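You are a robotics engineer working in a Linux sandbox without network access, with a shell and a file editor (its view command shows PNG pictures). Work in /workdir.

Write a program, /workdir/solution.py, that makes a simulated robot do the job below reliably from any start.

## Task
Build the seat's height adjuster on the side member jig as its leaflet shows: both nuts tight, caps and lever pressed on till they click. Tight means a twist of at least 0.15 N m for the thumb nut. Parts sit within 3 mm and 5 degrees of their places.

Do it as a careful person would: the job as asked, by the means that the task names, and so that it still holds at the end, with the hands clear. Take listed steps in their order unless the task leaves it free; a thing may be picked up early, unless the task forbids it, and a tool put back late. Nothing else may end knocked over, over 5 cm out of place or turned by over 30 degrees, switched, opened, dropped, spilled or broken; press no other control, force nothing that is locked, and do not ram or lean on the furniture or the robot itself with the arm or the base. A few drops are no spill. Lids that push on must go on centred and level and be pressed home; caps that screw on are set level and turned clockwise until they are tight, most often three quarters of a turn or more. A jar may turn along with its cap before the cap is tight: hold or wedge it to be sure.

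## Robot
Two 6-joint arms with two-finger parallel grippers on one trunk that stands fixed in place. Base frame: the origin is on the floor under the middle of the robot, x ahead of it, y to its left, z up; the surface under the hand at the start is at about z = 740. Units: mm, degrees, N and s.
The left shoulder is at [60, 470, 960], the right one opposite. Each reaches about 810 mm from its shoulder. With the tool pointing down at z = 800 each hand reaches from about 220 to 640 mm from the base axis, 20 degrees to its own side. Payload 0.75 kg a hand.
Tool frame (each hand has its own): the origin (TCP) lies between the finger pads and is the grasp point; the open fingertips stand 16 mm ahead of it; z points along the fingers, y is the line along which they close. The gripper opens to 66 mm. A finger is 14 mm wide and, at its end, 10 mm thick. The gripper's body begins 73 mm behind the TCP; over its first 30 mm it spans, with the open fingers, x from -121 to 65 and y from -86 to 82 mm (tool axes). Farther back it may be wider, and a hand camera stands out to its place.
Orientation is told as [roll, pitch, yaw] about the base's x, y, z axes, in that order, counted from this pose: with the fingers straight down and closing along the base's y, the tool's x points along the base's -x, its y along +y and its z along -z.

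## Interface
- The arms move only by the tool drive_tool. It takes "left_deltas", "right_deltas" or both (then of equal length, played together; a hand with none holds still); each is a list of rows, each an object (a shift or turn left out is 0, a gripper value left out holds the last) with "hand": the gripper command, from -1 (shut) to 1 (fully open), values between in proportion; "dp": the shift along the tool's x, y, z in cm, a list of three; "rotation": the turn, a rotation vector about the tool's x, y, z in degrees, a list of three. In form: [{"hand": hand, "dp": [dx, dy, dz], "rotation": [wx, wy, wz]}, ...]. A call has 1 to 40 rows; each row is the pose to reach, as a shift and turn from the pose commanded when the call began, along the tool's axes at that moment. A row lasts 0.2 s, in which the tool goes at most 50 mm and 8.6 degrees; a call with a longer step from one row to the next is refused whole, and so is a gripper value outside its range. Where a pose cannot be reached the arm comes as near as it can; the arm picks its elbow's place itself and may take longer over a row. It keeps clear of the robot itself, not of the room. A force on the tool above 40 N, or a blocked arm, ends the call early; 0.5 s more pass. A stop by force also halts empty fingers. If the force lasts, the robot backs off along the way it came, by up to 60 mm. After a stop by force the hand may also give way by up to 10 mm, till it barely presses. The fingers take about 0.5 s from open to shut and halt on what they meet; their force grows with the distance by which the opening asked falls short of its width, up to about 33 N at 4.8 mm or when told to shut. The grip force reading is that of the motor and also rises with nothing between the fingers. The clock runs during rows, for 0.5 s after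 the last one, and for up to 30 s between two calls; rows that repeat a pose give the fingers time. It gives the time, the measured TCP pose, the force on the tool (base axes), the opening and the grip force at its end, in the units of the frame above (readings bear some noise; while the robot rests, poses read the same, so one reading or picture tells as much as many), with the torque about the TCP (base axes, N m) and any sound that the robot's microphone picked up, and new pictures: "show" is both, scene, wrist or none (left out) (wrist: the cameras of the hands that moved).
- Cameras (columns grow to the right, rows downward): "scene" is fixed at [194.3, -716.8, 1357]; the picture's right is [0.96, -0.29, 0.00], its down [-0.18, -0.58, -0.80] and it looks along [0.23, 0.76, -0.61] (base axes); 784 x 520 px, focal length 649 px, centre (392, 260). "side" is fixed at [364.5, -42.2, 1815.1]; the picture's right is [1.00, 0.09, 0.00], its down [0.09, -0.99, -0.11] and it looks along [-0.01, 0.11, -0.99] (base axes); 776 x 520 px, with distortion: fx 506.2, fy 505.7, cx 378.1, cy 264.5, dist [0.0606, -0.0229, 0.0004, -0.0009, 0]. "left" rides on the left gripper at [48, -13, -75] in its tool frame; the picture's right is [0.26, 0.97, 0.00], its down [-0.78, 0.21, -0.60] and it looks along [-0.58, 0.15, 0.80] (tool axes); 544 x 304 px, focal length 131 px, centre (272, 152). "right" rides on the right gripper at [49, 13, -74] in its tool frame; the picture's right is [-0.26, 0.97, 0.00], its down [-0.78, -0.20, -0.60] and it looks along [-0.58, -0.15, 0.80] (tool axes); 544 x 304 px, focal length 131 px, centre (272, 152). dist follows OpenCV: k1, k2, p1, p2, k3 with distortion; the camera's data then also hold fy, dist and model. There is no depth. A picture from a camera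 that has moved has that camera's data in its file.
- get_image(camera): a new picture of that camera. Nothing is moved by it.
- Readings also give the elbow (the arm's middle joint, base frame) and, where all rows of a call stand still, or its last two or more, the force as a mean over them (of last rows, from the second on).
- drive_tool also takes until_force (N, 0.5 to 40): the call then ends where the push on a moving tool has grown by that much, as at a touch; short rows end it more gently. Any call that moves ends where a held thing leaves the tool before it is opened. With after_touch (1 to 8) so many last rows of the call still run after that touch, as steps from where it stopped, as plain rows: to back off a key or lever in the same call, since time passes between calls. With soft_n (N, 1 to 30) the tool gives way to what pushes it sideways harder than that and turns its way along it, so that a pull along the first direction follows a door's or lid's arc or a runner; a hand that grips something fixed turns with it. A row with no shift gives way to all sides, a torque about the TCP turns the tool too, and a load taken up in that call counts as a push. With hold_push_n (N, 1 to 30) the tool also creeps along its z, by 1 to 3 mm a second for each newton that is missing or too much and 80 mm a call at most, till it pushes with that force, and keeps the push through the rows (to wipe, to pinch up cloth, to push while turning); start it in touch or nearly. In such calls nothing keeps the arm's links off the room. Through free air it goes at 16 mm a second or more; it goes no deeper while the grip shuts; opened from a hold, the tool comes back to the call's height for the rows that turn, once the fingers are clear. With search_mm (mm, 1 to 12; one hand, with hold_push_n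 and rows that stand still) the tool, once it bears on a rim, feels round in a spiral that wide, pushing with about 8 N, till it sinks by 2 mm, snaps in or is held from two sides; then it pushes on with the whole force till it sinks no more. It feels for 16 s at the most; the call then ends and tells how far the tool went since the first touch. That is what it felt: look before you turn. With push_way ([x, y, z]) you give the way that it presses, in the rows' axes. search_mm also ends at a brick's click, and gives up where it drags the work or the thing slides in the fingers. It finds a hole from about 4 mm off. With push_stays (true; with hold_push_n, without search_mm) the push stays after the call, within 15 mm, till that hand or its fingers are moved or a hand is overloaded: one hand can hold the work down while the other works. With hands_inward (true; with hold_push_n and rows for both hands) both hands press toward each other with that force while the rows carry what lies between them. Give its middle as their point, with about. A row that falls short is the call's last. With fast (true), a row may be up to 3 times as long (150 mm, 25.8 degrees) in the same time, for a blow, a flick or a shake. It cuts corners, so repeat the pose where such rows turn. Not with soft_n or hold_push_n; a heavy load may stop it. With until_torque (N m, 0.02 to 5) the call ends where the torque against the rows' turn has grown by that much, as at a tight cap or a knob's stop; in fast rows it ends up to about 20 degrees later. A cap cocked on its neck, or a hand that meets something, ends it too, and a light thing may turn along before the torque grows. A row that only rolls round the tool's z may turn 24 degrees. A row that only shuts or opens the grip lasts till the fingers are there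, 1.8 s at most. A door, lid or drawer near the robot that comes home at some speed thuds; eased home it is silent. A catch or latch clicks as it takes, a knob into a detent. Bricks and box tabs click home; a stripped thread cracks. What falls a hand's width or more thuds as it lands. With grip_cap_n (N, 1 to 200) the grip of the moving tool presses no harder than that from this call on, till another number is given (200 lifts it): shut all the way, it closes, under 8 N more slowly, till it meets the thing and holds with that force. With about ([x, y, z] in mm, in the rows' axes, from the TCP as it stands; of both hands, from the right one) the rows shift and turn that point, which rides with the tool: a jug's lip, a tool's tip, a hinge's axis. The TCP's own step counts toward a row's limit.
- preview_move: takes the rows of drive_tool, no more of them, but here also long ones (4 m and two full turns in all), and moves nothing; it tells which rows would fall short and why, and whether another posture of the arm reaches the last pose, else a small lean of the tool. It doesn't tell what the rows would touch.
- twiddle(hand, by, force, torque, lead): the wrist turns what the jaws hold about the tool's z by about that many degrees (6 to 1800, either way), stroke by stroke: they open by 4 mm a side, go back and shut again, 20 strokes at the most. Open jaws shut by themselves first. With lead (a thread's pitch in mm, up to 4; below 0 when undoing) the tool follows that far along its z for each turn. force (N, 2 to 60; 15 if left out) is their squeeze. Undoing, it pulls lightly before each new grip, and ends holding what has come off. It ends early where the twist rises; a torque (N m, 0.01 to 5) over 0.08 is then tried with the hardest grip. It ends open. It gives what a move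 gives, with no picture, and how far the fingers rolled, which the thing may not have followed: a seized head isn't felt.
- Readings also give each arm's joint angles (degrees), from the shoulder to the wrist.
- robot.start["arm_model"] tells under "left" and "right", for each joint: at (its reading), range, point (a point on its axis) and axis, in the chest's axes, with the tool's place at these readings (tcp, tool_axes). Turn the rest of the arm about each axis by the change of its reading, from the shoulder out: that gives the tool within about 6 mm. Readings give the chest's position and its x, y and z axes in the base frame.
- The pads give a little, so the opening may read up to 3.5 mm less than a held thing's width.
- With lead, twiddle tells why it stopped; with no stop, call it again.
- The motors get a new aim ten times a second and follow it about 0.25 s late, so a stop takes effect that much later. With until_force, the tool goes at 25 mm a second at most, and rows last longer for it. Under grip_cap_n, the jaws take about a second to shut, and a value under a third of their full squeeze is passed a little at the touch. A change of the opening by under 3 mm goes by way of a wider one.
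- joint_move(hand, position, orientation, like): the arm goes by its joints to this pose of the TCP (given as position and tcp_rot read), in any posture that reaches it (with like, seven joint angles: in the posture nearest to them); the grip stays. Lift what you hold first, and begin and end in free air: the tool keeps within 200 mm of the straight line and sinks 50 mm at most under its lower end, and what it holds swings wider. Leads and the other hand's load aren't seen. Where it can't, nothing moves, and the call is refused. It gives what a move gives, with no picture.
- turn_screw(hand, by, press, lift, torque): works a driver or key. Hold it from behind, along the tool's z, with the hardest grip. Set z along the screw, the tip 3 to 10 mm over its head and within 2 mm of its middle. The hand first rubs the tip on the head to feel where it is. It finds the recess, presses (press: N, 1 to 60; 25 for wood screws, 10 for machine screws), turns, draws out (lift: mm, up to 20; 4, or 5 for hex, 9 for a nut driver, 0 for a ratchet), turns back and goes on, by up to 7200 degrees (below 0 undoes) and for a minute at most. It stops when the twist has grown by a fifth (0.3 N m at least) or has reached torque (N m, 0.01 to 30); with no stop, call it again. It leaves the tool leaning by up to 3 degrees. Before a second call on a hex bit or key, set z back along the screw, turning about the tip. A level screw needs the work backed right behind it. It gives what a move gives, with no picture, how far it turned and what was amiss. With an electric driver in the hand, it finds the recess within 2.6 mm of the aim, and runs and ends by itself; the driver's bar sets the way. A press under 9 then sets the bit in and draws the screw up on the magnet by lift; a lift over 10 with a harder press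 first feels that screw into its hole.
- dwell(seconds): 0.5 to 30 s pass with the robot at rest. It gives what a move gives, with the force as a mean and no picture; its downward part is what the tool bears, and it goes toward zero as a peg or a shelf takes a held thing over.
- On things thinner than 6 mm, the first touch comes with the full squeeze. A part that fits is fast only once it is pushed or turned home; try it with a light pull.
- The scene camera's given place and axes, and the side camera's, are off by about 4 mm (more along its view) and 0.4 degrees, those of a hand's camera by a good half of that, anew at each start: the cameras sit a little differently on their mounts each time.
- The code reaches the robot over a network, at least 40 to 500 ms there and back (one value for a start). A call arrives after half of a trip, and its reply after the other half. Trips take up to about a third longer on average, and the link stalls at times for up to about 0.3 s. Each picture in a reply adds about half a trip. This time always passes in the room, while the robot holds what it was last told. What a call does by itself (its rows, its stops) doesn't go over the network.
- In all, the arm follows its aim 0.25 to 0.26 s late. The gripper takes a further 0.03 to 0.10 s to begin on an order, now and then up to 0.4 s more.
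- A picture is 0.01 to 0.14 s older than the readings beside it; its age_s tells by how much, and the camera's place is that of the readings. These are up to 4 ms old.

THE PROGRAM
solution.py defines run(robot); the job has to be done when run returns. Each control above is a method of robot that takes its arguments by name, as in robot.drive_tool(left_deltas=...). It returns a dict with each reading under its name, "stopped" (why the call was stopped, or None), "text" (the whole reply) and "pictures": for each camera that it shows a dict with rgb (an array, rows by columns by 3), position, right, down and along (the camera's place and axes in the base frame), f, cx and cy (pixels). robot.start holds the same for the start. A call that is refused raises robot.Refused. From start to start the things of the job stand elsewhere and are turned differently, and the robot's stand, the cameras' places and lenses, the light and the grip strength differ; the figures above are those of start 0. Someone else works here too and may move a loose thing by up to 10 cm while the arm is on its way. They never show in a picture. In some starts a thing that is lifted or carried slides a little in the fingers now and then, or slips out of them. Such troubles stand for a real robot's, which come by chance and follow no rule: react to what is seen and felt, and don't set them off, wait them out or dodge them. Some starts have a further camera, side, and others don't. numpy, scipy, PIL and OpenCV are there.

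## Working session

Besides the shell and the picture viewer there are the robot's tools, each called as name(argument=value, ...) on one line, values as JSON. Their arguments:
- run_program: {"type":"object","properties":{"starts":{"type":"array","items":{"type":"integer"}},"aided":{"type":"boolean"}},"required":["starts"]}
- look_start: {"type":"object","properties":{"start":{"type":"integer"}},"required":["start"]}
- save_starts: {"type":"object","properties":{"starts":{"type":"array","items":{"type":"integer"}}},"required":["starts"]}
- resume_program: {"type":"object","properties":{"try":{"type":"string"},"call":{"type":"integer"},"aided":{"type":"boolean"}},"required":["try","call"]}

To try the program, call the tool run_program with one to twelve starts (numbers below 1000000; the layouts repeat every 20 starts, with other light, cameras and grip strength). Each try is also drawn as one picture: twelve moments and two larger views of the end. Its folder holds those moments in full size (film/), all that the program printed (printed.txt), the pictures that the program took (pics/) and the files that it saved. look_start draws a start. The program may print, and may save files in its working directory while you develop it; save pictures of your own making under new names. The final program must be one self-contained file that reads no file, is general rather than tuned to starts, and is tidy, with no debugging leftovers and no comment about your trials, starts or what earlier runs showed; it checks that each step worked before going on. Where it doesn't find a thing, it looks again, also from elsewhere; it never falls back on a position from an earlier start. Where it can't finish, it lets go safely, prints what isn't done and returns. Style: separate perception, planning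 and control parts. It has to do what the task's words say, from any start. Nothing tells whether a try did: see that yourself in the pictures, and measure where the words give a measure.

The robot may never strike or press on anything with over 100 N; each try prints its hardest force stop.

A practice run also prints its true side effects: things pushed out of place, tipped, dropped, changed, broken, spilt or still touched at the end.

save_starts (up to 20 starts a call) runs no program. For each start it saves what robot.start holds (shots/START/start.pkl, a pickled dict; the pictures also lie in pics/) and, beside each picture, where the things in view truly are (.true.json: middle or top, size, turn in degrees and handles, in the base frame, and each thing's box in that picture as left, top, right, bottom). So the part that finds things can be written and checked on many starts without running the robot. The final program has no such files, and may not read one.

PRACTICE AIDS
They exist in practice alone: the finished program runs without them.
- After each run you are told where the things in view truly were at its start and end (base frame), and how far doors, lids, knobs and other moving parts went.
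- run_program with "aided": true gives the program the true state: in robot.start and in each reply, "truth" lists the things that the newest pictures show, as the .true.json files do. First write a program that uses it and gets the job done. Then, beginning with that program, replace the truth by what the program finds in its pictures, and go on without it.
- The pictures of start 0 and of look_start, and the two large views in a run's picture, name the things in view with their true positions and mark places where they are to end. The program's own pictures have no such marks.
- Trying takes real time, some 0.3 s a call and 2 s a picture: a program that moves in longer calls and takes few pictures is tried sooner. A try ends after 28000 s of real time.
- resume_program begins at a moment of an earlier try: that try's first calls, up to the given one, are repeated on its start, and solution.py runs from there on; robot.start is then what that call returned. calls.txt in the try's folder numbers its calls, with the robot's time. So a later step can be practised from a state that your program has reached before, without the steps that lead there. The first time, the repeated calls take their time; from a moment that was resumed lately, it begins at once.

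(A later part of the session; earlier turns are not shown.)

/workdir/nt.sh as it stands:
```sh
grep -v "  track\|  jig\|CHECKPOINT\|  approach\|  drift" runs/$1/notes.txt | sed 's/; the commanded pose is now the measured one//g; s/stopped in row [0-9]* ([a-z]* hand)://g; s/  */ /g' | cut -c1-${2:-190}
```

run_program(starts=[400,401,403,404,406,407,408,411,413,415,416,419])

```text
start 400: the program ran to its end; ended at 1004 s after 714 calls; force stops 0; side effects: none; picture: runs/034_start400/film.png
truly, at the start (base frame, mm): pivot bush middle [364.0, 300.0, 745.0], turned 172.0 degrees; pivot bush middle [306.0, 289.0, 745.0], turned -123.0 degrees; front link middle [505.0, 277.0, 755.0], turned -79.0 degrees; toothed link middle [537.0, 100.0, 755.0], turned -79.0 degrees; ratchet unit middle [524.0, -85.0, 760.0], turned -94.0 degrees; retaining cap middle [277.0, 397.0, 747.0], turned 39.0 degrees; retaining cap middle [333.0, 370.0, 747.0], turned -93.0 degrees; retaining cap middle [380.0, 247.0, 747.0], turned 2.0 degrees; retaining cap middle [255.0, 311.0, 747.0], turned -93.0 degrees; thumb nut middle [398.0, -147.0, 748.0], turned -121.0 degrees; thumb nut middle [355.0, -314.0, 748.0], turned 51.0 degrees; height lever middle [569.0, -170.0, 748.0], turned -13.0 degrees; hub cap middle [317.0, -188.0, 747.0], turned -75.0 degrees; link pad middle [523.0, 182.0, 746.0], turned -79.0 degrees; height adjuster leaflet middle [725.0, 135.0, 873.0], turned -90.0 degrees
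truly, at the end (base frame, mm): pivot bush middle [400.0, -24.0, 771.0], turned -138.0 degrees; pivot bush middle [400.0, 176.0, 771.0], turned -142.0 degrees; front link middle [352.0, 161.0, 771.0], turned 18.0 degrees; toothed link middle [356.0, -18.0, 771.0], turned -162.0 degrees; ratchet unit middle [400.0, 42.0, 786.0], turned -90.0 degrees; retaining cap middle [400.0, 175.0, 783.0], turned 24.0 degrees; retaining cap middle [305.0, -55.0, 783.0], turned -32.0 degrees; retaining cap middle [400.0, -25.0, 783.0], turned 33.0 degrees; retaining cap middle [305.0, 145.0, 783.0], turned -122.0 degrees; thumb nut middle [436.0, 54.0, 804.0], turned -113.0 degrees; thumb nut middle [364.0, 54.0, 804.0], turned 145.0 degrees; height lever middle [400.0, 96.0, 804.0], turned -90.0 degrees; hub cap middle [400.0, 42.0, 816.0], turned 3.0 degrees; gear middle [380.0, -680.0, 754.0], turned 90.0 degrees; knurled nut middle [545.0, -420.0, 748.0], turned 90.0 degrees; gearbox cover middle [549.0, -510.0, 748.0], turned -90.0 degrees
ratchet unit: the right arm was stopped: stopped in row 9 (right hand): the held thing left the tool; the commanded pose is now the measured one
ratchet unit: the right arm was stopped: stopped in row 10 (right hand): the held thing left the tool; the commanded pose is now the measured one
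The height adjuster is built.

start 401: the program ran to its end; ended at 925 s after 674 calls; force stops 0; side effects: none; picture: runs/034_start401/film.png
truly, at the start (base frame, mm): pivot bush middle [417.0, 341.0, 745.0], turned -165.0 degrees; pivot bush middle [482.0, 386.0, 745.0], turned 24.0 degrees; front link middle [617.0, 307.0, 755.0], turned -90.0 degrees; toothed link middle [617.0, 127.0, 755.0], turned -90.0 degrees; ratchet unit middle [529.0, -92.0, 760.0], turned -95.0 degrees; retaining cap middle [329.0, 363.0, 747.0], turned -148.0 degrees; retaining cap middle [335.0, 299.0, 747.0], turned -137.0 degrees; retaining cap middle [478.0, 302.0, 747.0], turned -151.0 degrees; retaining cap middle [364.0, 449.0, 747.0], turned -82.0 degrees; thumb nut middle [465.0, -242.0, 748.0], turned 85.0 degrees; thumb nut middle [394.0, -60.0, 748.0], turned 17.0 degrees; height lever middle [396.0, -182.0, 748.0], turned -12.0 degrees; hub cap middle [348.0, -79.0, 747.0], turned 151.0 degrees; knurled nut middle [595.0, -370.0, 748.0], turned 90.0 degrees
truly, at the end (base frame, mm): pivot bush middle [449.0, 225.0, 771.0], turned 180.0 degrees; pivot bush middle [450.0, 25.0, 771.0], turned 22.0 degrees; front link middle [402.0, 210.0, 771.0], turned -162.0 degrees; toothed link middle [406.0, 32.0, 771.0], turned -162.0 degrees; ratchet unit middle [449.0, 92.0, 786.0], turned -90.0 degrees; retaining cap middle [355.0, 195.0, 783.0], turned -178.0 degrees; retaining cap middle [450.0, 225.0, 783.0], turned -136.0 degrees; retaining cap middle [450.0, 25.0, 783.0], turned -150.0 degrees; retaining cap middle [355.0, -5.0, 783.0], turned -23.0 degrees; thumb nut middle [414.0, 104.0, 804.0], turned 126.0 degrees; thumb nut middle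 [486.0, 104.0, 804.0], turned 31.0 degrees; height lever middle [447.0, 147.0, 804.0], turned -87.0 degrees; hub cap middle [449.0, 92.0, 816.0], turned -178.0 degrees; gear middle [430.0, -630.0, 754.0], turned 90.0 degrees; stripped gear middle [506.0, -630.0, 754.0], turned 90.0 degrees; gearbox cover middle [599.0, -460.0, 748.0], turned -90.0 degrees
The height adjuster is built.

start 403: the program ran to its end; ended at 701 s after 314 calls; force stops 0; side effects: none; picture: runs/034_start403/film.png
truly, at the start (base frame, mm): pivot bush middle [301.0, 160.0, 745.0], turned -123.0 degrees; pivot bush middle [540.0, 305.0, 745.0], turned 58.0 degrees; front link middle [591.0, 198.0, 755.0], turned -92.0 degrees; toothed link middle [581.0, 19.0, 755.0], turned -92.0 degrees; ratchet unit middle [591.0, -206.0, 760.0], turned -105.0 degrees; retaining cap middle [432.0, 283.0, 747.0], turned 2.0 degrees; retaining cap middle [409.0, 227.0, 747.0], turned -66.0 degrees; retaining cap middle [489.0, 212.0, 747.0], turned -87.0 degrees; retaining cap middle [361.0, 172.0, 747.0], turned -148.0 degrees; thumb nut middle [407.0, -356.0, 748.0], turned 166.0 degrees; thumb nut middle [318.0, -416.0, 748.0], turned 131.0 degrees; height lever middle [601.0, -323.0, 748.0], turned -172.0 degrees; hub cap middle [369.0, -309.0, 747.0], turned -3.0 degrees; link pad middle [586.0, 101.0, 746.0], turned -92.0 degrees
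truly, at the end (base frame, mm): pivot bush middle [450.0, -125.0, 771.0], turned -169.0 degrees; pivot bush middle [450.0, 76.0, 771.0], turned -75.0 degrees; front link middle [589.0, 193.0, 755.0], turned -92.0 degrees; toothed link middle [510.0, -10.0, 763.0], turned -92.0 degrees; ratchet unit middle [591.0, -206.0, 760.0], turned -105.0 degrees; retaining cap middle [432.0, 283.0, 747.0], turned 2.0 degrees; retaining cap middle [409.0, 227.0, 747.0], turned -66.0 degrees; retaining cap middle [489.0, 212.0, 747.0], turned -87.0 degrees; retaining cap middle [361.0, 172.0, 747.0], turned -148.0 degrees; thumb nut middle [407.0, -356.0, 748.0], turned 166.0 degrees; thumb nut middle [318.0, -416.0, 748.0], turned 131.0 degrees; height lever middle [601.0, -323.0, 748.0], turned -172.0 degrees; hub cap middle [369.0, -309.0, 747.0], turned -3.0 degrees; knurled nut middle [595.0, -520.0, 748.0], turned 90.0 degrees; gearbox cover middle [599.0, -610.0, 748.0], turned -90.0 degrees; gear middle [430.0, -780.0, 754.0], turned 90.0 degrees
bush on the rear pivot: the pivot bush is not where it was
toothed link: the left arm was stopped: stopped in row 11 (left hand): the held thing left the tool; the commanded pose is now the measured one
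toothed link: the left arm was stopped: stopped in row 6 (left hand): the held thing left the tool; the commanded pose is now the measured one
toothed link: the left arm was stopped: stopped in row 7 (left hand): the held thing left the tool; the commanded pose is now the measured one
toothed link: the toothed link is not where it was
toothed link: the toothed link is not where it was
toothed link: the toothed link is not where it was
toothed link: the toothed link is not where it was
toothed link: the toothed link is not where it was
toothed link: the toothed link is not where it was
toothed link: the toothed link is not where it was
toothed link: the toothed link is not where it was
toothed link: the toothed link is not where it was
Not done: toothed link, front link, cap on the rear pivot, cap on the front pivot, cap on the rear rail pin, cap on the front rail pin, ratchet unit, nut on the far stud, nut on the near stud, lever, hub cap

start 404: the program ran to its end; ended at 1403 s after 830 calls; force stops 0; side effects: none; picture: runs/034_start404/film.png
truly, at the start (base frame, mm): pivot bush middle [346.0, 144.0, 745.0], turned -152.0 degrees; pivot bush middle [315.0, -20.0, 745.0], turned -9.0 degrees; front link middle [571.0, 21.0, 755.0], turned -85.0 degrees; toothed link middle [586.0, -158.0, 755.0], turned -85.0 degrees; ratchet unit middle [591.0, -346.0, 760.0], turned 80.0 degrees; retaining cap middle [525.0, 152.0, 747.0], turned 94.0 degrees; retaining cap middle [366.0, 39.0, 747.0], turned -149.0 degrees; retaining cap middle [397.0, 131.0, 747.0], turned 19.0 degrees; retaining cap middle [325.0, 96.0, 747.0], turned 160.0 degrees; thumb nut middle [309.0, -106.0, 748.0], turned 40.0 degrees; thumb nut middle [362.0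, -371.0, 748.0], turned -110.0 degrees; height lever middle [473.0, -496.0, 748.0], turned 14.0 degrees; hub cap middle [423.0, -392.0, 747.0], turned 177.0 degrees; link pad middle [580.0, -76.0, 746.0], turned -85.0 degrees
truly, at the end (base frame, mm): pivot bush middle [450.0, -75.0, 771.0], turned 88.0 degrees; pivot bush middle [450.0, -275.0, 771.0], turned -37.0 degrees; front link middle [402.0, -89.0, 771.0], turned -162.0 degrees; toothed link middle [406.0, -268.0, 771.0], turned -163.0 degrees; ratchet unit middle [450.0, -208.0, 786.0], turned -90.0 degrees; retaining cap middle [355.0, -105.0, 783.0], turned 123.0 degrees; retaining cap middle [450.0, -275.0, 783.0], turned 180.0 degrees; retaining cap middle [355.0, -305.0, 783.0], turned -34.0 degrees; retaining cap middle [450.0, -75.0, 783.0], turned 138.0 degrees; thumb nut middle [414.0, -196.0, 804.0], turned 31.0 degrees; thumb nut middle [486.0, -196.0, 804.0], turned -120.0 degrees; height lever middle [450.0, -153.0, 804.0], turned -90.0 degrees; hub cap middle [450.0, -208.0, 816.0], turned -167.0 degrees; orange work shirt middle [567.0, 630.0, 742.0]; knurled nut middle [595.0, -670.0, 748.0], turned 90.0 degrees; gearbox cover middle [599.0, -760.0, 748.0], turned -90.0 degrees
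bush on the rear pivot: the fingers missed the pivot bush
bush on the rear pivot: the pivot bush is not where it was
bush on the rear pivot: the fingers missed the pivot bush
bush on the rear pivot: the fingers missed the pivot bush
front link: the front link is not where it was
cap on the rear rail pin: the retaining cap is not where it was
The height adjuster is built.

start 406: the program ran to its end; ended at 1117 s after 394 calls; force stops 0; side effects: none; picture: runs/034_start406/film.png
truly, at the start (base frame, mm): pivot bush middle [351.0, 237.0, 745.0], turned -26.0 degrees; pivot bush middle [505.0, 400.0, 745.0], turned 173.0 degrees; front link middle [536.0, 268.0, 755.0], turned -84.0 degrees; toothed link middle [554.0, 89.0, 755.0], turned -84.0 degrees; ratchet unit middle [542.0, -55.0, 760.0], turned -98.0 degrees; retaining cap middle [403.0, 355.0, 747.0], turned 98.0 degrees; retaining cap middle [418.0, 284.0, 747.0], turned 123.0 degrees; retaining cap middle [285.0, 252.0, 747.0], turned -116.0 degrees; retaining cap middle [278.0, 342.0, 747.0], turned -68.0 degrees; thumb nut middle [475.0, -118.0, 748.0], turned -72.0 degrees; thumb nut middle [442.0, -192.0, 748.0], turned -179.0 degrees; height lever middle [352.0, -200.0, 748.0], turned -121.0 degrees; hub cap middle [532.0, -258.0, 747.0], turned 132.0 degrees; link pad middle [547.0, 171.0, 746.0], turned -84.0 degrees; height adjuster leaflet middle [744.0, 117.0, 873.0], turned -97.0 degrees
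truly, at the end (base frame, mm): pivot bush middle [400.0, -26.0, 771.0], turned 8.0 degrees; pivot bush middle [400.0, 175.0, 771.0], turned 23.0 degrees; front link middle [536.0, 268.0, 755.0], turned -84.0 degrees; toothed link middle [472.0, 44.0, 758.0], turned -94.0 degrees; ratchet unit middle [542.0, -55.0, 760.0], turned -98.0 degrees; retaining cap middle [403.0, 355.0, 747.0], turned 98.0 degrees; retaining cap middle [418.0, 284.0, 747.0], turned 123.0 degrees; retaining cap middle [285.0, 252.0, 747.0], turned -116.0 degrees; retaining cap middle [278.0, 342.0, 747.0], turned -68.0 degrees; thumb nut middle [475.0, -118.0, 748.0], turned -72.0 degrees; thumb nut middle [442.0, -192.0, 748.0], turned -179.0 degrees; height lever middle [352.0, -200.0, 748.0], turned -121.0 degrees; hub cap middle [532.0, -258.0, 747.0], turned 132.0 degrees; gear middle [380.0, -680.0, 754.0], turned 90.0 degrees; knurled nut middle [545.0, -420.0, 748.0], turned 90.0 degrees; gearbox cover middle [549.0, -510.0, 748.0], turned -90.0 degrees
bush on the front pivot: the fingers missed the pivot bush
bush on the front pivot: the pivot bush is not where it was
toothed link: the left arm was stopped: stopped in row 13 (left hand): the held thing left the tool; the commanded pose is now the measured one
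toothed link: the toothed link is not where it was
toothed link: the toothed link is not where it was
toothed link: the toothed link is not where it was
Not done: toothed link, front link, cap on the rear pivot, cap on the front pivot, cap on the rear rail pin, cap on the front rail pin, ratchet unit, nut on the far stud, nut on the near stud, lever, hub cap

start 407: the program ran to its end; ended at 1204 s after 683 calls; force stops 1, the hardest at 40 N; side effects: none; picture: runs/034_start407/film.png
truly, at the start (base frame, mm): pivot bush middle [312.0, 50.0, 745.0], turned 72.0 degrees; pivot bush middle [383.0, 308.0, 745.0], turned 155.0 degrees; front link middle [593.0, 338.0, 755.0], turned -87.0 degrees; toothed link middle [601.0, 159.0, 755.0], turned -87.0 degrees; ratchet unit middle [612.0, 11.0, 760.0], turned -102.0 degrees; retaining cap middle [427.0, 316.0, 747.0], turned -174.0 degrees; retaining cap middle [360.0, 425.0, 747.0], turned 88.0 degrees; retaining cap middle [330.0, 332.0, 747.0], turned 155.0 degrees; retaining cap middle [318.0, 177.0, 747.0], turned -153.0 degrees; thumb nut middle [356.0, -77.0, 748.0], turned -14.0 degrees; thumb nut middle [411.0, -123.0, 748.0], turned -55.0 degrees; height lever middle [621.0, -138.0, 748.0], turned 131.0 degrees; hub cap middle [398.0, -246.0, 747.0], turned -165.0 degrees; link pad middle [598.0, 242.0, 746.0], turned -87.0 degrees; knurled nut middle [595.0, -370.0, 748.0], turned 90.0 degrees
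truly, at the end (base frame, mm): pivot bush middle [450.0, 25.0, 771.0], turned 25.0 degrees; pivot bush middle [450.0, 225.0, 771.0], turned 156.0 degrees; front link middle [402.0, 210.0, 771.0], turned 18.0 degrees; toothed link middle [407.0, 32.0, 771.0], turned -162.0 degrees; ratchet unit middle [450.0, 93.0, 786.0], turned -90.0 degrees; retaining cap middle [355.0, -5.0, 783.0], turned 140.0 degrees; retaining cap middle [355.0, 195.0, 783.0], turned 43.0 degrees; retaining cap middle [450.0, 225.0, 783.0], turned 156.0 degrees; retaining cap middle [450.0, 25.0, 783.0], turned 161.0 degrees; thumb nut middle [486.0, 104.0, 804.0], turned -6.0 degrees; thumb nut middle [414.0, 104.0, 804.0], turned -62.0 degrees; height lever middle [450.0, 147.0, 804.0], turned -90.0 degrees; hub cap middle [450.0, 93.0, 816.0], turned 1.0 degrees; gear middle [430.0, -630.0, 754.0], turned 90.0 degrees; stripped gear middle [506.0, -630.0, 754.0], turned 90.0 degrees; gearbox cover middle [599.0, -460.0, 748.0], turned -90.0 degrees
ratchet unit: the left arm was stopped: stopped in row 8 (left hand): the force on the tool passed its limit at 40 N (the readings are from after the stop); the commanded pose is now the measured one
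lever: the height lever is not where it was
hub cap: the hub cap is not where it was
The height adjuster is built.

start 408: the program ran to its end; ended at 979 s after 539 calls; force stops 0; side effects: none; picture: runs/034_start408/film.png
truly, at the start (base frame, mm): pivot bush middle [268.0, 174.0, 745.0], turned -138.0 degrees; pivot bush middle [244.0, -2.0, 745.0], turned -178.0 degrees; front link middle [558.0, 315.0, 755.0], turned -93.0 degrees; toothed link middle [546.0, 136.0, 755.0], turned -93.0 degrees; ratchet unit middle [568.0, -54.0, 760.0], turned -92.0 degrees; retaining cap middle [328.0, 249.0, 747.0], turned -145.0 degrees; retaining cap middle [444.0, 278.0, 747.0], turned -75.0 degrees; retaining cap middle [383.0, 325.0, 747.0], turned 2.0 degrees; retaining cap middle [304.0, 367.0, 747.0], turned 45.0 degrees; thumb nut middle [330.0, -156.0, 748.0], turned -161.0 degrees; thumb nut middle [293.0, -276.0, 748.0], turned 133.0 degrees; height lever middle [478.0, -161.0, 748.0], turned 158.0 degrees; hub cap middle [475.0, -310.0, 747.0], turned -55.0 degrees; link pad middle [552.0, 218.0, 746.0], turned -93.0 degrees; knurled nut middle [545.0, -420.0, 748.0], turned 90.0 degrees; height adjuster leaflet middle [740.0, 105.0, 873.0], turned -88.0 degrees
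truly, at the end (base frame, mm): pivot bush middle [400.0, 176.0, 771.0], turned 174.0 degrees; pivot bush middle [400.0, -24.0, 771.0], turned 56.0 degrees; front link middle [352.0, 160.0, 771.0], turned 18.0 degrees; toothed link middle [356.0, -18.0, 771.0], turned -162.0 degrees; ratchet unit middle [399.0, 42.0, 786.0], turned -90.0 degrees; retaining cap middle [305.0, -55.0, 783.0], turned -120.0 degrees; retaining cap middle [400.0, -25.0, 783.0], turned -90.0 degrees; retaining cap middle [400.0, 175.0, 783.0], turned -14.0 degrees; retaining cap middle [305.0, 145.0, 783.0], turned 30.0 degrees; thumb nut middle [436.0, 54.0, 804.0], turned -149.0 degrees; thumb nut middle [364.0, 54.0, 804.0], turned -150.0 degrees; height lever middle [399.0, 96.0, 804.0], turned -90.0 degrees; hub cap middle [399.0, 42.0, 816.0], turned 34.0 degrees; knurled nut middle [545.0, -420.0, 748.0], turned 90.0 degrees; gearbox cover middle [549.0, -510.0, 748.0], turned -90.0 degrees; gear middle [380.0, -680.0, 754.0], turned 90.0 degrees
bush on the rear pivot: something has come in the way of the pivot bush
The height adjuster is built.

start 411: the program ran to its end; ended at 1088 s after 630 calls; force stops 5, the hardest at 47 N; side effects: none; picture: runs/034_start411/film.png
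truly, at the start (base frame, mm): pivot bush middle [455.0, 285.0, 745.0], turned 113.0 degrees; pivot bush middle [455.0, 376.0, 745.0], turned 131.0 degrees; front link middle [582.0, 338.0, 755.0], turned -87.0 degrees; toothed link middle [590.0, 159.0, 755.0], turned -87.0 degrees; ratchet unit middle [619.0, -21.0, 760.0], turned -89.0 degrees; retaining cap middle [530.0, 450.0, 747.0], turned 63.0 degrees; retaining cap middle [392.0, 301.0, 747.0], turned 87.0 degrees; retaining cap middle [301.0, 83.0, 747.0], turned -127.0 degrees; retaining cap middle [398.0, 383.0, 747.0], turned -29.0 degrees; thumb nut middle [473.0, -184.0, 748.0], turned -34.0 degrees; thumb nut middle [352.0, -86.0, 748.0], turned 78.0 degrees; height lever middle [555.0, -108.0, 748.0], turned -8.0 degrees; hub cap middle [394.0, -117.0, 747.0], turned -87.0 degrees; link pad middle [587.0, 242.0, 746.0], turned -87.0 degrees; knurled nut middle [595.0, -370.0, 748.0], turned 90.0 degrees
truly, at the end (base frame, mm): pivot bush middle [450.0, 24.0, 771.0], turned 128.0 degrees; pivot bush middle [451.0, 225.0, 771.0], turned 130.0 degrees; front link middle [403.0, 210.0, 771.0], turned 17.0 degrees; toothed link middle [407.0, 31.0, 771.0], turned -163.0 degrees; ratchet unit middle [450.0, 92.0, 786.0], turned -91.0 degrees; retaining cap middle [355.0, 195.0, 783.0], turned -71.0 degrees; retaining cap middle [355.0, -5.0, 783.0], turned 87.0 degrees; retaining cap middle [450.0, 25.0, 783.0], turned -113.0 degrees; retaining cap middle [450.0, 225.0, 783.0], turned -46.0 degrees; thumb nut middle [414.0, 104.0, 804.0], turned -10.0 degrees; thumb nut middle [486.0, 104.0, 804.0], turned 73.0 degrees; height lever middle [450.0, 147.0, 804.0], turned -90.0 degrees; hub cap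 middle [450.0, 92.0, 816.0], turned -42.0 degrees; gear middle [430.0, -630.0, 754.0], turned 90.0 degrees; stripped gear middle [506.0, -630.0, 754.0], turned 90.0 degrees; gearbox cover middle [599.0, -460.0, 748.0], turned -90.0 degrees
toothed link: the left arm was stopped: stopped (left hand): the force on the tool passed its limit at 40 N (the readings are from after the stop); the commanded pose is now the measured one
toothed link: the left arm was stopped: stopped (left hand): the force on the tool passed its limit at 40 N (the readings are from after the stop); the commanded pose is now the measured one
toothed link: the left arm was stopped: stopped (left hand): the force on the tool passed its limit at 47 N (the readings are from after the stop); the commanded pose is now the measured one
toothed link: the left arm was stopped: stopped (left hand): the force on the tool passed its limit at 40 N (the readings are from after the stop); the commanded pose is now the measured one
ratchet unit: the right arm was stopped: stopped in row 10 (right hand): the force on the tool passed its limit at 40 N (the readings are from after the stop); the commanded pose is now the measured one
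The height adjuster is built.

start 413: the program ran to its end; ended at 968 s after 608 calls; force stops 0; side effects: none; picture: runs/034_start413/film.png
truly, at the start (base frame, mm): pivot bush middle [313.0, 354.0, 745.0], turned -126.0 degrees; pivot bush middle [430.0, 306.0, 745.0], turned -75.0 degrees; front link middle [559.0, 309.0, 755.0], turned -96.0 degrees; toothed link middle [540.0, 131.0, 755.0], turned -96.0 degrees; ratchet unit middle [542.0, -27.0, 760.0], turned -109.0 degrees; retaining cap middle [355.0, 263.0, 747.0], turned -170.0 degrees; retaining cap middle [290.0, 267.0, 747.0], turned -116.0 degrees; retaining cap middle [407.0, 354.0, 747.0], turned 11.0 degrees; retaining cap middle [257.0, 147.0, 747.0], turned 116.0 degrees; thumb nut middle [564.0, -173.0, 748.0], turned -99.0 degrees; thumb nut middle [445.0, -270.0, 748.0], turned -132.0 degrees; height lever middle [478.0, -124.0, 748.0], turned 0.0 degrees; hub cap middle [352.0, -248.0, 747.0], turned -20.0 degrees; link pad middle [549.0, 213.0, 746.0], turned -96.0 degrees; knurled nut middle [545.0, -420.0, 748.0], turned 90.0 degrees
truly, at the end (base frame, mm): pivot bush middle [399.0, 175.0, 771.0], turned -141.0 degrees; pivot bush middle [400.0, -25.0, 771.0], turned -158.0 degrees; front link middle [352.0, 161.0, 771.0], turned 17.0 degrees; toothed link middle [356.0, -19.0, 771.0], turned -163.0 degrees; ratchet unit middle [399.0, 42.0, 786.0], turned -90.0 degrees; retaining cap middle [400.0, -25.0, 783.0], turned 101.0 degrees; retaining cap middle [400.0, 175.0, 783.0], turned -117.0 degrees; retaining cap middle [305.0, -55.0, 783.0], turned 43.0 degrees; retaining cap middle [305.0, 145.0, 783.0], turned 72.0 degrees; thumb nut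 middle [364.0, 54.0, 804.0], turned -124.0 degrees; thumb nut middle [436.0, 54.0, 804.0], turned -112.0 degrees; height lever middle [400.0, 97.0, 804.0], turned -91.0 degrees; hub cap middle [399.0, 42.0, 816.0], turned -90.0 degrees; gear middle [380.0, -680.0, 754.0], turned 90.0 degrees; knurled nut middle [545.0, -420.0, 748.0], turned 90.0 degrees; gearbox cover middle [549.0, -510.0, 748.0], turned -90.0 degrees
nut on the far stud: the right arm was stopped: stopped in row 8 (right hand): the held thing left the tool; the commanded pose is now the measured one
nut on the near stud: the thumb nut is not where it was
The height adjuster is built.

start 415: the program ran to its end; ended at 1107 s after 403 calls; force stops 0; side effects: none; picture: runs/034_start415/film.png
truly, at the start (base frame, mm): pivot bush middle [318.0, 170.0, 745.0], turned -65.0 degrees; pivot bush middle [317.0, 111.0, 745.0], turned 104.0 degrees; front link middle [613.0, 221.0, 755.0], turned -94.0 degrees; toothed link middle [598.0, 41.0, 755.0], turned -94.0 degrees; ratchet unit middle [604.0, -116.0, 760.0], turned -90.0 degrees; retaining cap middle [458.0, 336.0, 747.0], turned -44.0 degrees; retaining cap middle [380.0, 232.0, 747.0], turned -23.0 degrees; retaining cap middle [471.0, 190.0, 747.0], turned -85.0 degrees; retaining cap middle [310.0, 268.0, 747.0], turned -70.0 degrees; thumb nut middle [312.0, -139.0, 748.0], turned -67.0 degrees; thumb nut middle [335.0, -204.0, 748.0], turned 85.0 degrees; height lever middle [526.0, -212.0, 748.0], turned -17.0 degrees; hub cap middle [348.0, -287.0, 747.0], turned -107.0 degrees; link pad middle [605.0, 124.0, 746.0], turned -94.0 degrees
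truly, at the end (base frame, mm): pivot bush middle [449.0, 125.0, 771.0], turned -67.0 degrees; pivot bush middle [450.0, -74.0, 771.0], turned 66.0 degrees; front link middle [616.0, 219.0, 755.0], turned -92.0 degrees; toothed link middle [485.0, 85.0, 768.0], turned -177.0 degrees; ratchet unit middle [604.0, -116.0, 760.0], turned -90.0 degrees; retaining cap middle [458.0, 336.0, 747.0], turned -44.0 degrees; retaining cap middle [380.0, 232.0, 747.0], turned -23.0 degrees; retaining cap middle [471.0, 190.0, 747.0], turned -85.0 degrees; retaining cap middle [310.0, 268.0, 747.0], turned -70.0 degrees; thumb nut middle [312.0, -139.0, 748.0], turned -67.0 degrees; thumb nut middle [335.0, -204.0, 748.0], turned 85.0 degrees; height lever middle [526.0, -212.0, 748.0], turned -17.0 degrees; hub cap middle [348.0, -287.0, 747.0], turned -107.0 degrees; knurled nut middle [595.0, -470.0, 748.0], turned 90.0 degrees; gearbox cover middle [599.0, -560.0, 748.0], turned -90.0 degrees; gear middle [430.0, -730.0, 754.0], turned 90.0 degrees
bush on the front pivot: the pivot bush is not where it was
toothed link: the left arm was stopped: stopped in row 9 (left hand): the held thing left the tool; the commanded pose is now the measured one
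toothed link: the left arm was stopped: stopped in row 9 (left hand): the held thing left the tool; the commanded pose is now the measured one
toothed link: the toothed link is not where it was
toothed link: the fingers missed the toothed link
toothed link: the toothed link is not where it was
toothed link: the left arm was stopped: stopped in row 6 (left hand): the held thing left the tool; the commanded pose is now the measured one
toothed link: the left arm was stopped: stopped in row 13 (left hand): the held thing left the tool; the commanded pose is now the measured one
toothed link: the toothed link is not where it was
toothed link: the toothed link is not where it was
toothed link: the toothed link is not where it was
Not done: toothed link, front link, cap on the rear pivot, cap on the front pivot, cap on the rear rail pin, cap on the front rail pin, ratchet unit, nut on the far stud, nut on the near stud, lever, hub cap

start 416: the program ran to its end; ended at 912 s after 580 calls; force stops 0; side effects: none; picture: runs/034_start416/film.png
truly, at the start (base frame, mm): pivot bush middle [315.0, 124.0, 745.0], turned 29.0 degrees; pivot bush middle [308.0, 202.0, 745.0], turned 135.0 degrees; front link middle [574.0, 269.0, 755.0], turned -83.0 degrees; toothed link middle [595.0, 91.0, 755.0], turned -83.0 degrees; ratchet unit middle [580.0, -197.0, 760.0], turned 114.0 degrees; retaining cap middle [435.0, 223.0, 747.0], turned 93.0 degrees; retaining cap middle [413.0, 326.0, 747.0], turned 114.0 degrees; retaining cap middle [326.0, 291.0, 747.0], turned -45.0 degrees; retaining cap middle [364.0, 240.0, 747.0], turned 119.0 degrees; thumb nut middle [293.0, -55.0, 748.0], turned -10.0 degrees; thumb nut middle [308.0, -217.0, 748.0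], turned 110.0 degrees; height lever middle [439.0, -327.0, 748.0], turned -89.0 degrees; hub cap middle [344.0, -333.0, 747.0], turned 29.0 degrees; link pad middle [586.0, 173.0, 746.0], turned -83.0 degrees
truly, at the end (base frame, mm): pivot bush middle [450.0, 125.0, 771.0], turned -18.0 degrees; pivot bush middle [450.0, -75.0, 771.0], turned 7.0 degrees; front link middle [403.0, 110.0, 771.0], turned 18.0 degrees; toothed link middle [407.0, -68.0, 771.0], turned -163.0 degrees; ratchet unit middle [450.0, -8.0, 786.0], turned -90.0 degrees; retaining cap middle [450.0, -75.0, 783.0], turned -57.0 degrees; retaining cap middle [355.0, -105.0, 783.0], turned -43.0 degrees; retaining cap middle [450.0, 125.0, 783.0], turned -60.0 degrees; retaining cap middle [355.0, 95.0, 783.0], turned 119.0 degrees; thumb nut middle [486.0, 4.0, 804.0], turned 28.0 degrees; thumb nut middle [414.0, 4.0, 804.0], turned 27.0 degrees; height lever middle [450.0, 47.0, 804.0], turned -90.0 degrees; hub cap middle [450.0, -8.0, 816.0], turned -47.0 degrees; knurled nut middle [595.0, -470.0, 748.0], turned 90.0 degrees; gearbox cover middle [599.0, -560.0, 748.0], turned -90.0 degrees; gear middle [430.0, -730.0, 754.0], turned 90.0 degrees
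toothed link: the right hand did not get to its place
The height adjuster is built.

start 419: the program ran to its end; ended at 999 s after 616 calls; force stops 0; side effects: none; picture: runs/034_start419/film.png
truly, at the start (base frame, mm): pivot bush middle [429.0, 133.0, 745.0], turned 88.0 degrees; pivot bush middle [439.0, 277.0, 745.0], turned 111.0 degrees; front link middle [559.0, 178.0, 755.0], turned -92.0 degrees; toothed link middle [552.0, -2.0, 755.0], turned -92.0 degrees; ratchet unit middle [532.0, -144.0, 760.0], turned -75.0 degrees; retaining cap middle [512.0, 292.0, 747.0], turned -105.0 degrees; retaining cap middle [321.0, 175.0, 747.0], turned 168.0 degrees; retaining cap middle [273.0, 143.0, 747.0], turned -6.0 degrees; retaining cap middle [408.0, 212.0, 747.0], turned -160.0 degrees; thumb nut middle [269.0, -3.0, 748.0], turned 95.0 degrees; thumb nut middle [344.0, -439.0, 748.0], turned 4.0 degrees; height lever middle [445.0, -281.0, 748.0], turned 13.0 degrees; hub cap middle [281.0, -218.0, 747.0], turned 173.0 degrees; link pad middle [556.0, 81.0, 746.0], turned -92.0 degrees
truly, at the end (base frame, mm): pivot bush middle [400.0, -125.0, 771.0], turned 74.0 degrees; pivot bush middle [400.0, 75.0, 771.0], turned 95.0 degrees; front link middle [352.0, 61.0, 771.0], turned 18.0 degrees; toothed link middle [356.0, -119.0, 771.0], turned -163.0 degrees; ratchet unit middle [399.0, -58.0, 786.0], turned -90.0 degrees; retaining cap middle [305.0, 45.0, 783.0], turned -120.0 degrees; retaining cap middle [400.0, -125.0, 783.0], turned 139.0 degrees; retaining cap middle [305.0, -155.0, 783.0], turned 120.0 degrees; retaining cap middle [400.0, 75.0, 783.0], turned -175.0 degrees; thumb nut middle [364.0, -46.0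, 804.0], turned 139.0 degrees; thumb nut middle [436.0, -46.0, 804.0], turned -61.0 degrees; height lever middle [400.0, -3.0, 804.0], turned -90.0 degrees; hub cap middle [399.0, -58.0, 816.0], turned -171.0 degrees; knurled nut middle [545.0, -520.0, 748.0], turned 90.0 degrees; gearbox cover middle [549.0, -610.0, 748.0], turned -90.0 degrees; gear middle [380.0, -780.0, 754.0], turned 90.0 degrees
The height adjuster is built.
```

```bash
cd /workdir; for s in 403 406 415; do echo == $s; sh nt.sh 034_start$s 170 | awk '/toothed link/{f=1} f' | head -48; done
```

```text
== 403
129 toothed link left cost 10.02 tilt 30.0 True [579.42 20.19 751.97] w 35.5 False
143 route [582. 67. 28.] [522. 23. 76.] [464. -5. 76.]
144 TROUBLE the left arm was stopped: the held thing left the tool 269.5
149 toothed link left cost 11.01 tilt 24.0 True [513.46 -6.25 751.84] w 35.5 False
165 route [526. 40. 74.] [520. 34. 81.] [464. -5. 83.]
166 TROUBLE the left arm was stopped: the held thing left the tool 300.5
171 toothed link left cost 13.21 tilt 15.0 True [510.52 -5.77 751.8 ] w 35.5 False
179 route [521. 39. 73.] [514. 34. 80.] [464. 10. 81.]
180 TROUBLE the left arm was stopped: the held thing left the tool 324.9
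210 toothed link left cost 20.22 tilt 35.0 True [509.47 -8.9 751.92] w 22.0 False
215 TROUBLE the toothed link is not where it was 421.9
220 toothed link left cost 25.54 tilt 40.17 True [506.84 -13.41 752. ] w 22.0 False
225 TROUBLE the toothed link is not where it was 454.7
230 toothed link left cost 25.03 tilt 40.17 True [506.86 -13.44 752.02] w 22.0 False
235 TROUBLE the toothed link is not where it was 487.9
240 toothed link left cost 25.5 tilt 40.17 True [506.94 -13.58 752.12] w 22.0 False
245 TROUBLE the toothed link is not where it was 520.8
250 toothed link left cost 27.58 tilt 40.17 True [506.87 -13.59 752.14] w 22.0 False
255 TROUBLE the toothed link is not where it was 554.2
260 toothed link left cost 29.99 tilt 44.57 True [506.79 -13.43 752.02] w 22.0 False
265 TROUBLE the toothed link is not where it was 587.6
270 toothed link left cost 27.76 tilt 40.17 True [506.99 -12.93 752.11] w 22.0 False
275 TROUBLE the toothed link is not where it was 620.8
280 toothed link left cost 31.05 tilt 40.17 True [506.93 -13.22 752.15] w 22.0 False
285 TROUBLE the toothed link is not where it was 653.9
290 toothed link left cost 25.56 tilt 40.17 True [507.18 -13.26 752.01] w 22.0 False
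295 TROUBLE the toothed link is not where it was 687.4
297 GAVE UP the toothed link was given up
297 wall 1193.32 t 691.0
== 406
121 toothed link left cost 9.51 tilt 15.0 True [558.19 88.32 752.09] w 35.5 False
129 route [554. 134. 26.] [513. 103. 44.] [476. 76. 76.] [467. 70. 81.] [417. 32. 79.]
130 TROUBLE the left arm was stopped: the held thing left the tool 282.1
187 toothed link left cost 12.94 tilt 18.0 True [475.93 41.29 740.2 ] w 22.0 False
191 TROUBLE the toothed link is not where it was 478.8
247 toothed link right cost 9.45 tilt 35.0 False [475.26 44.44 751.88] w 22.0 False
250 TROUBLE the toothed link is not where it was 680.2
307 toothed link right cost 12.48 tilt 35.0 False [476.25 40.97 740.31] w 22.0 False
310 TROUBLE the toothed link is not where it was 881.9
376 GAVE UP a toothed link is missing
376 wall 1846.36 t 1094.0
== 415
93 toothed link left cost 12.37 tilt 35.0 True [599.39 39.11 751.93] w 35.5 False
107 route [607. 83. 28.] [547. 38. 63.] [528. 24. 80.] [494. 0. 83.] [467. -20. 82.]
108 TROUBLE the left arm was stopped: the held thing left the tool 216.9
113 toothed link left cost 11.57 tilt 24.0 True [548.04 18.44 751.94] w 35.5 False
121 route [550. 65. 42.] [515. 49. 79.] [470. 40. 79.]
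122 TROUBLE the left arm was stopped: the held thing left the tool 244.0
133 toothed link right cost 23.0 tilt 44.14 True [517.13 22.32 751.68] w 22.0 False
136 TROUBLE the toothed link is not where it was 284.1
147 toothed link left cost 23.78 tilt 35.2 True [517.5 23.02 751.95] w 22.0 False
156 TROUBLE the fingers missed the toothed link 340.1
158 toothed link right cost 20.16 tilt 40.0 True [518.65 22.67 751.54] w 22.0 False
161 TROUBLE the toothed link is not where it was 359.3
166 toothed link left cost 20.04 tilt 10.64 True [525.18 17.38 752.02] w 35.5 False
175 route [527. 65. 58.] [510. 65. 79.] [470. 56. 79.]
176 TROUBLE the left arm was stopped: the held thing left the tool 394.2
181 toothed link left cost 14.54 tilt 9.0 True [525.25 42.66 752.02] w 35.5 False
189 route [520. 89. 57.] [507. 74. 78.] [468. 43. 78.]
190 TROUBLE the left arm was stopped: the held thing left the tool 419.6
247 toothed link left cost 13.74 tilt 18.0 True [478.64 82.44 766.03] w 35.5 False
251 TROUBLE the toothed link is not where it was 612.4
271 toothed link left cost 12.33 tilt 12.0 True [477.19 81.89 766.03] w 35.5 False
275 TROUBLE the toothed link is not where it was 689.8
331 toothed link left cost 15.0 tilt 30.0 True [476.65 83.33 774.24] w 35.5 False
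333 TROUBLE the toothed link is not where it was 878.8
399 GAVE UP a toothed link is missing
399 wall 1878.4 t 1083.6
```

```bash
cd /workdir; cat t17.py t18.py t30.py t47.py t46.py t39.py f.sh; python3 t17.py 'runs/034*' | cut -c1-220
```

```text
import pickle,sys,glob
for n in sorted(glob.glob(sys.argv[1])):
    d=pickle.load(open(n+'/log.pkl','rb'))
    for i,e in enumerate(d['log']):
        if e['kind']=='call':
            x=[l.replace('; the commanded pose is now the measured one','')[:130] for l in e['reply']['text'].split('\n') if not l.startswith(('t:','left_','right_','chest','left joints','right joints','stops so far')) and ('snap' not in l or len(sys.argv)>2)]
            if x: print(n[5:],i+1,e['control'][:5],x)
from dv import *
d,C,V=getrun(sys.argv[1]);lo,hi=int(sys.argv[2]),int(sys.argv[3]);ims=[]
for i,v in V.items():
    if lo<=i<=hi:
        its=[((KINDS+(LYING_NUT,UPTURNED_NUT,HEELED_NUT))[k].shape,at) for k,at in v.e.get('parts',[])][-1:]
        u=v.pixels(carry(inverse(C.mount(v.side)),np.array([[0,0,25.]])))[0];r=int(sys.argv[4]) if len(sys.argv)>4 else 55
        im=draw(v,its,int(round(200/r)),(u[0]-r,u[1]-r,u[0]+r,u[1]+r*.6),gamma=.8).copy();cv2.putText(im,str(i),(5,20),0,.7,(0,255,0),2);ims.append(im)
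n=3;ims=[cv2.resize(i,ims[0].shape[1::-1]) for i in ims];ims+=[0*ims[0]]*(-len(ims)%n)
cv2.imwrite('v/a.png',np.vstack([np.hstack(ims[i:i+n]) for i in range(0,len(ims),n)]))
from dv import *
import glob,os
for n in sorted(glob.glob('runs/0[12]*')):
    if not os.path.exists(n+'/log.pkl'): continue
    try: d=pickle.load(open(n+'/log.pkl','rb'))
    except Exception: continue
    L=d['log'];prev=None
    for i,e in enumerate(L):
        if e['kind']!='call':continue
        r=e['reply']
        if r.get('stopped') and 'left the tool' in r['stopped']:
            side='left' if 'left_deltas' in e['args'] else 'right'
            if r[side+'_finger_gap']<prev[side+'_finger_gap']-3:
                rows=e['args'][side+'_deltas'];k=int(r['stopped'].split('row ')[1].split()[0]);T=read_pose(prev,side)
                P=np.array([T[:3,:3]@np.array(x['dp'])*10 for x in rows])
                print(n[5:],i+1,side,'gap',prev[side+'_finger_gap'],'->',r[side+'_finger_gap'],'row',k,'/',len(rows),'from',T[:3,3].round(),'to',read_pose(r,side)[:3,3].round(),'dt %.1f'%(r['t']-prev['t']),r.get('heard'))
                print('     z',P[:k,2].round(),'xy',np.hypot(*P[:k,:2].T).round())
        prev=r
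from dv import *
d,C,V=getrun(sys.argv[1]);L=d['log'];print('jig',C.jig[:3,3])
for i in range(int(sys.argv[2]),int(sys.argv[3])):
    e=L[i]
    if e['kind']!='call':continue
    r=e['reply'];side=e['args'].get('hand') or ('left' if 'left_deltas' in e['args'] else 'right');K=C.kinematics[side];q=K.joints(read_pose(r,side));T=C.tool(side,q)
    print(i,e['control'],side,len(e['args'].get(side+'_deltas',[])),'pinch',carry(T,PINCH).round(),'z',T[:3,2],'x',T[:3,0],'q',(q/DEG).round(),'F',r[side+'_wrist_force'],r[side+'_ft_torque'],'gap',r[side+'_finger_gap'],r['stopped'] and r['stopped'][:60],r.get('heard'))
# where was a kind detected over time: t46.py RUN kindno
from dv import *
d,C,V=getrun(sys.argv[1]);k=KINDS[int(sys.argv[2])];last=None
for i,v in V.items():
    if v.gap<60: continue
    for p in detect(v,k,TABLE_Z,[(JIG,C.jig)]):
        if p.weight>.4 and(last is None or np.linalg.norm(p.middle-last)>4): print(i,p.middle.round(),round(p.weight,2));last=p.middle
        elif p.weight>.4: print(i,end=' ')
# montage of raw crops around tracked nuts: t39.py RUN:lo:hi[:step] ...
from dv import *
ALL=KINDS+(LYING_NUT,UPTURNED_NUT);ims=[]
for a in sys.argv[1:]:
    run,lo,hi,*st=a.split(':');d,C,V=getrun(run)
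    for i in [j for j in V if int(lo)<=j<=int(hi) and V[j].e.get('parts')][::int(st[0]) if st else 1]:
        v=V[i];k,at=v.e['parts'][0];u=v.pixels(carry(at,np.array([[0,0,8.]])))[0];r=26
        im=cv2.getRectSubPix(np.ascontiguousarray(v.rgb[:,:,::-1]),(2*r,2*r),tuple(map(float,np.round(u))));im=cv2.resize(im,None,fx=3.5,fy=3.5,interpolation=cv2.INTER_CUBIC)
        cv2.putText(im,f'{run[9:]}:{i}',(3,14),0,.5,(0,0,255),1);ims.append(im)
n=7;ims+=[0*ims[0]]*(-len(ims)%n)
cv2.imwrite('v/a.png',np.vstack([np.hstack(ims[i:i+n]) for i in range(0,len(ims),n)]))
grep -v "  jig\|CHECK\|  drift" runs/$1/notes.txt | awk -v a=$2 -v b=$3 '$1>=a && $1<=b' | sed 's/  */ /g; s/; the commanded pose.*//' | cut -c1-${4:-160}
034_start400 323 drive ['stopped in row 9 (right hand): the held thing left the tool']
034_start400 345 drive ['stopped in row 10 (right hand): the held thing left the tool']
034_start403 144 drive ['stopped in row 11 (left hand): the held thing left the tool']
034_start403 166 drive ['stopped in row 6 (left hand): the held thing left the tool']
034_start403 180 drive ['stopped in row 7 (left hand): the held thing left the tool']
034_start406 130 drive ['stopped in row 13 (left hand): the held thing left the tool']
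034_start407 270 drive ['stopped in row 8 (left hand): the force on the tool passed its limit at 40 N (the readings are from after the stop)']
034_start411 99 joint ['stopped (left hand): the force on the tool passed its limit at 40 N (the readings are from after the stop)']
034_start411 108 joint ['stopped (left hand): the force on the tool passed its limit at 40 N (the readings are from after the stop)']
034_start411 117 joint ['stopped (left hand): the force on the tool passed its limit at 47 N (the readings are from after the stop)']
034_start411 125 joint ['stopped (left hand): the force on the tool passed its limit at 40 N (the readings are from after the stop)']
034_start411 299 drive ['stopped in row 10 (right hand): the force on the tool passed its limit at 40 N (the readings are from after the stop)']
034_start413 297 drive ['stopped in row 8 (right hand): the held thing left the tool']
034_start413 545 drive ['stopped in row 4 (right hand): the held thing left the tool']
034_start415 108 drive ['stopped in row 9 (left hand): the held thing left the tool']
034_start415 122 drive ['stopped in row 9 (left hand): the held thing left the tool']
034_start415 176 drive ['stopped in row 6 (left hand): the held thing left the tool']
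034_start415 190 drive ['stopped in row 13 (left hand): the held thing left the tool']
034_start416 120 drive ["right hand out of reach, approached as far as the arm can: row 1 (row 1: the arm can't take that pose from this posture; short by "]
```

```bash
cd /workdir; for d in runs/02[2-9]_* runs/03*; do [ -f $d/notes.txt ] && awk -v d=${d#runs/} '/ toothed link (left|right) cost/{if(l)print d,l; l=$0} /TROUBLE/{if(l){print d,l," => ",substr($0,index($0,"TROUBLE")+8,70); l=""}} /front link (left|right) cost/{if(l)print d,l; l=""}' $d/notes.txt; done | sed 's/toothed link//g; s/  */ /g; s/the left arm was stopped: stopped//; s/the right arm was stopped: stopped//' | grep -v "034_start4\(03\|06\|15\)" | cut -c1-170
```

```text
023_start202 80 left cost 10.22 tilt 24.0 True
023_start202 97 right cost 1.9 tilt 15.0 False
023_start203 89 left cost 24.07 tilt 36.75 True => the left hand did not get to its place 209.4 []
023_start203 103 left cost 24.08 tilt 36.75 True => the fingers missed the 231.2 []
023_start203 117 left cost 24.03 tilt 36.75 True => the is not where it was 238.5 []
023_start203 124 left cost 28.02 tilt 45.28 True => joint_move was refused: it found no way there; nothing moved 263.8 ['l
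023_start203 131 left cost 27.94 tilt 45.28 True => joint_move was refused: it found no way there; nothing moved 274.5 ['l
023_start203 138 left cost 28.02 tilt 45.28 True => joint_move was refused: it found no way there; nothing moved 285.2 ['l
023_start205 83 left cost 11.17 tilt 24.0 True
023_start205 100 right cost 1.91 tilt 9.0 False
023_start214 99 left cost 24.37 tilt 40.66 True => joint_move was refused: it found no way there; nothing moved 265.6 ['l
023_start214 106 left cost 24.84 tilt 36.75 True
023_start214 120 right cost 1.93 tilt 15.0 False
023_start218 98 left cost 23.02 tilt 44.14 True => joint_move was refused: it found no way there; nothing moved 233.9 ['l
023_start218 105 left cost 23.11 tilt 44.14 True => joint_move was refused: it found no way there; nothing moved 248.1 ['l
023_start218 112 left cost 23.08 tilt 44.14 True => joint_move was refused: it found no way there; nothing moved 261.2 ['l
023_start218 119 left cost 23.03 tilt 44.14 True => joint_move was refused: it found no way there; nothing moved 275.3 ['l
023_start218 126 left cost 23.02 tilt 44.14 True => joint_move was refused: it found no way there; nothing moved 288.3 ['l
023_start218 133 left cost 23.01 tilt 44.14 True => joint_move was refused: it found no way there; nothing moved 301.3 ['l
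024_start300 72 left cost 2.23 tilt 12.0 False
024_start302 79 left cost 2.19 tilt 12.0 False
024_start303 124 left cost 11.94 tilt 30.0 True
024_start303 137 right cost 1.03 tilt 9.0 False
024_start314 73 left cost 7.05 tilt 30.0 False
024_start315 90 left cost 8.06 tilt 30.0 False
024_start318 74 left cost 7.37 tilt 30.0 False
025_start302 109 left cost 2.19 tilt 12.0 False [536.25 92.88 752.13]
025_start302 139 right cost 0.36 tilt 3.0 False [353.85 -17.53 770.26]
025_start314 125 left cost 7.05 tilt 30.0 False [614.65 85.88 751.98]
025_start315 92 left cost 8.05 tilt 30.0 False [599.3 38.79 751.92] => the left hand did not get to its place 267.7
025_start318 86 left cost 7.35 tilt 30.0 False [609.07 74.73 752.01]
025_start321 72 left cost 3.69 tilt 18.0 False [617.48 132.67 752.18]
025_start321 99 left cost 2.82 tilt 15.0 False [406.13 32.93 772.29]
025_start324 91 right cost 6.46 tilt 24.0 False [ 587.27 -162.2 752.1 ] =>  in row 13 (right hand): the held th
025_start324 118 right cost 1.76 tilt 0.0 False [ 513.32 -220.03 751.99] => the would not go on 321.8
025_start326 80 left cost 2.55 tilt 15.0 False [558.08 87.61 752.11]
025_start327 83 left cost 2.42 tilt 15.0 False [599.35 161.02 751.87]
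025_start327 111 left cost 2.08 tilt 9.0 False [403.02 33.62 771.82]
025_start327 131 left cost 2.17 tilt 12.0 False [403.19 33.46 772.29]
025_start331 79 left cost 2.12 tilt 12.0 False [586.75 160.9 752.04]
025_start331 107 left cost 2.82 tilt 12.0 False [401.71 30.07 771.62]
025_start336 88 left cost 6.84 tilt 30.0 False [593.44 90.43 752.3 ]
025_start336 115 right cost 0.27 tilt 3.0 False [400.12 -69.73 773.22]
029_start305 81 left cost 2.3 tilt 15.0 False [531.6 77.81 752.06]
029_start308 93 left cost 2.61 tilt 15.0 False [555.75 125.12 752.1 ]
029_start309 87 right cost 7.79 tilt 14.39 False [ 555.09 -107.42 752.02]
029_start310 107 left cost 8.38 tilt 35.0 False [539.93 -13.05 752.01] =>  in row 12 (left hand): the held thin
029_start310 128 right cost 2.4 tilt 18.0 False [490.01 -58.95 752.37]
029_start312 87 right cost 12.66 tilt 33.83 False [534.48 -51.62 752.1 ]
029_start313 105 left cost 2.11 tilt 12.0 False [540.54 133.58 752.13]
029_start313 133 right cost 0.48 tilt 6.0 False [355.9 -16.6 773.86]
029_start315 113 left cost 8.07 tilt 30.0 False [599.54 38.93 751.93] => the left hand did not get to its place 311.2
029_start317 118 right cost 10.09 tilt 14.96 False [ 565.69 -104.63 752.22]
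029_start319 106 left cost 7.89 tilt 35.0 False [552.61 -1.19 752.26] =>  in row 12 (left hand): the held thin
029_start319 123 right cost 7.31 tilt 18.42 False [513.27 -22.91 751.91]
029_start321 83 left cost 3.62 tilt 18.0 False [616.88 134.1 752.19]
029_start331 85 left cost 2.15 tilt 12.0 False [588.38 159.79 752.17]
029_start331 117 left cost 2.75 tilt 12.0 False [403.68 31.08 771.17]
029_start336 89 left cost 6.83 tilt 30.0 False [593.4 90.83 752.4 ]
034_start400 103 left cost 8.59 tilt 9.0 True [532.57 102.15 752.1 ] w 35.5 False
034_start400 117 right cost 2.03 tilt 15.0 False [410.06 -12.43 766. ] w 22.0 False
034_start401 87 left cost 9.54 tilt 18.0 True [617.15 133.07 752.02] w 35.5 False
034_start401 105 left cost 2.57 tilt 9.0 False [432.32 116.21 766. ] w 22.0 False
034_start404 166 right cost 8.63 tilt 12.02 False [ 586.74 -161.93 752.13] w 22.0 False
034_start407 92 left cost 8.27 tilt 15.0 True [598.79 161.54 751.93] w 35.5 False
034_start407 106 left cost 2.59 tilt 9.0 False [430.52 128.67 766. ] w 22.0 False
034_start408 92 left cost 8.93 tilt 12.0 True [555.7 125.76 751.99] w 35.5 False
034_start408 108 right cost 2.1 tilt 15.0 False [419.49 -20.07 766. ] w 22.0 False
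034_start411 80 left cost 7.88 tilt 12.0 True [588.67 160.62 752.11] w 35.5 False
034_start411 94 left cost 2.56 tilt 9.0 False [430.28 113.53 766. ] w 22.0 False =>  (left hand): the force on the tool p
034_start411 102 left cost 2.67 tilt 6.0 False [431.63 112.93 765.49] w 22.0 False =>  (left hand): the force on the tool p
034_start411 111 left cost 2.67 tilt 9.0 False [431.96 113.17 765.37] w 22.0 False =>  (left hand): the force on the tool p
034_start411 120 left cost 4.27 tilt 9.0 False [432.07 113.18 765.2 ] w 22.0 False =>  (left hand): the force on the tool p
034_start411 128 left cost 14.03 tilt 7.74 True [431.92 113.09 765.23] w 35.5 False
034_start411 142 left cost 3.12 tilt 9.0 False [431.3 128.54 766. ] w 22.0 False
034_start413 90 left cost 8.08 tilt 6.0 True [540.81 133.95 752.07] w 35.5 False
034_start413 107 right cost 3.24 tilt 24.0 False [384.79 49.82 766. ] w 22.0 False
034_start416 80 left cost 10.36 tilt 18.0 True [593.82 90.1 752.29] w 35.5 False
034_start416 94 right cost 3.09 tilt 18.0 False [443.67 27.43 766. ] w 22.0 False => the right hand did not get to its place 241.2
034_start416 122 right cost 3.11 tilt 18.0 False [444.27 27.34 765.79] w 22.0 False
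034_start419 102 left cost 9.2 tilt 24.0 True [553.03 -0.46 752.24] w 35.5 False
034_start419 118 right cost 0.61 tilt 6.0 False [383.59 -36.89 766. ] w 22.0 False
```

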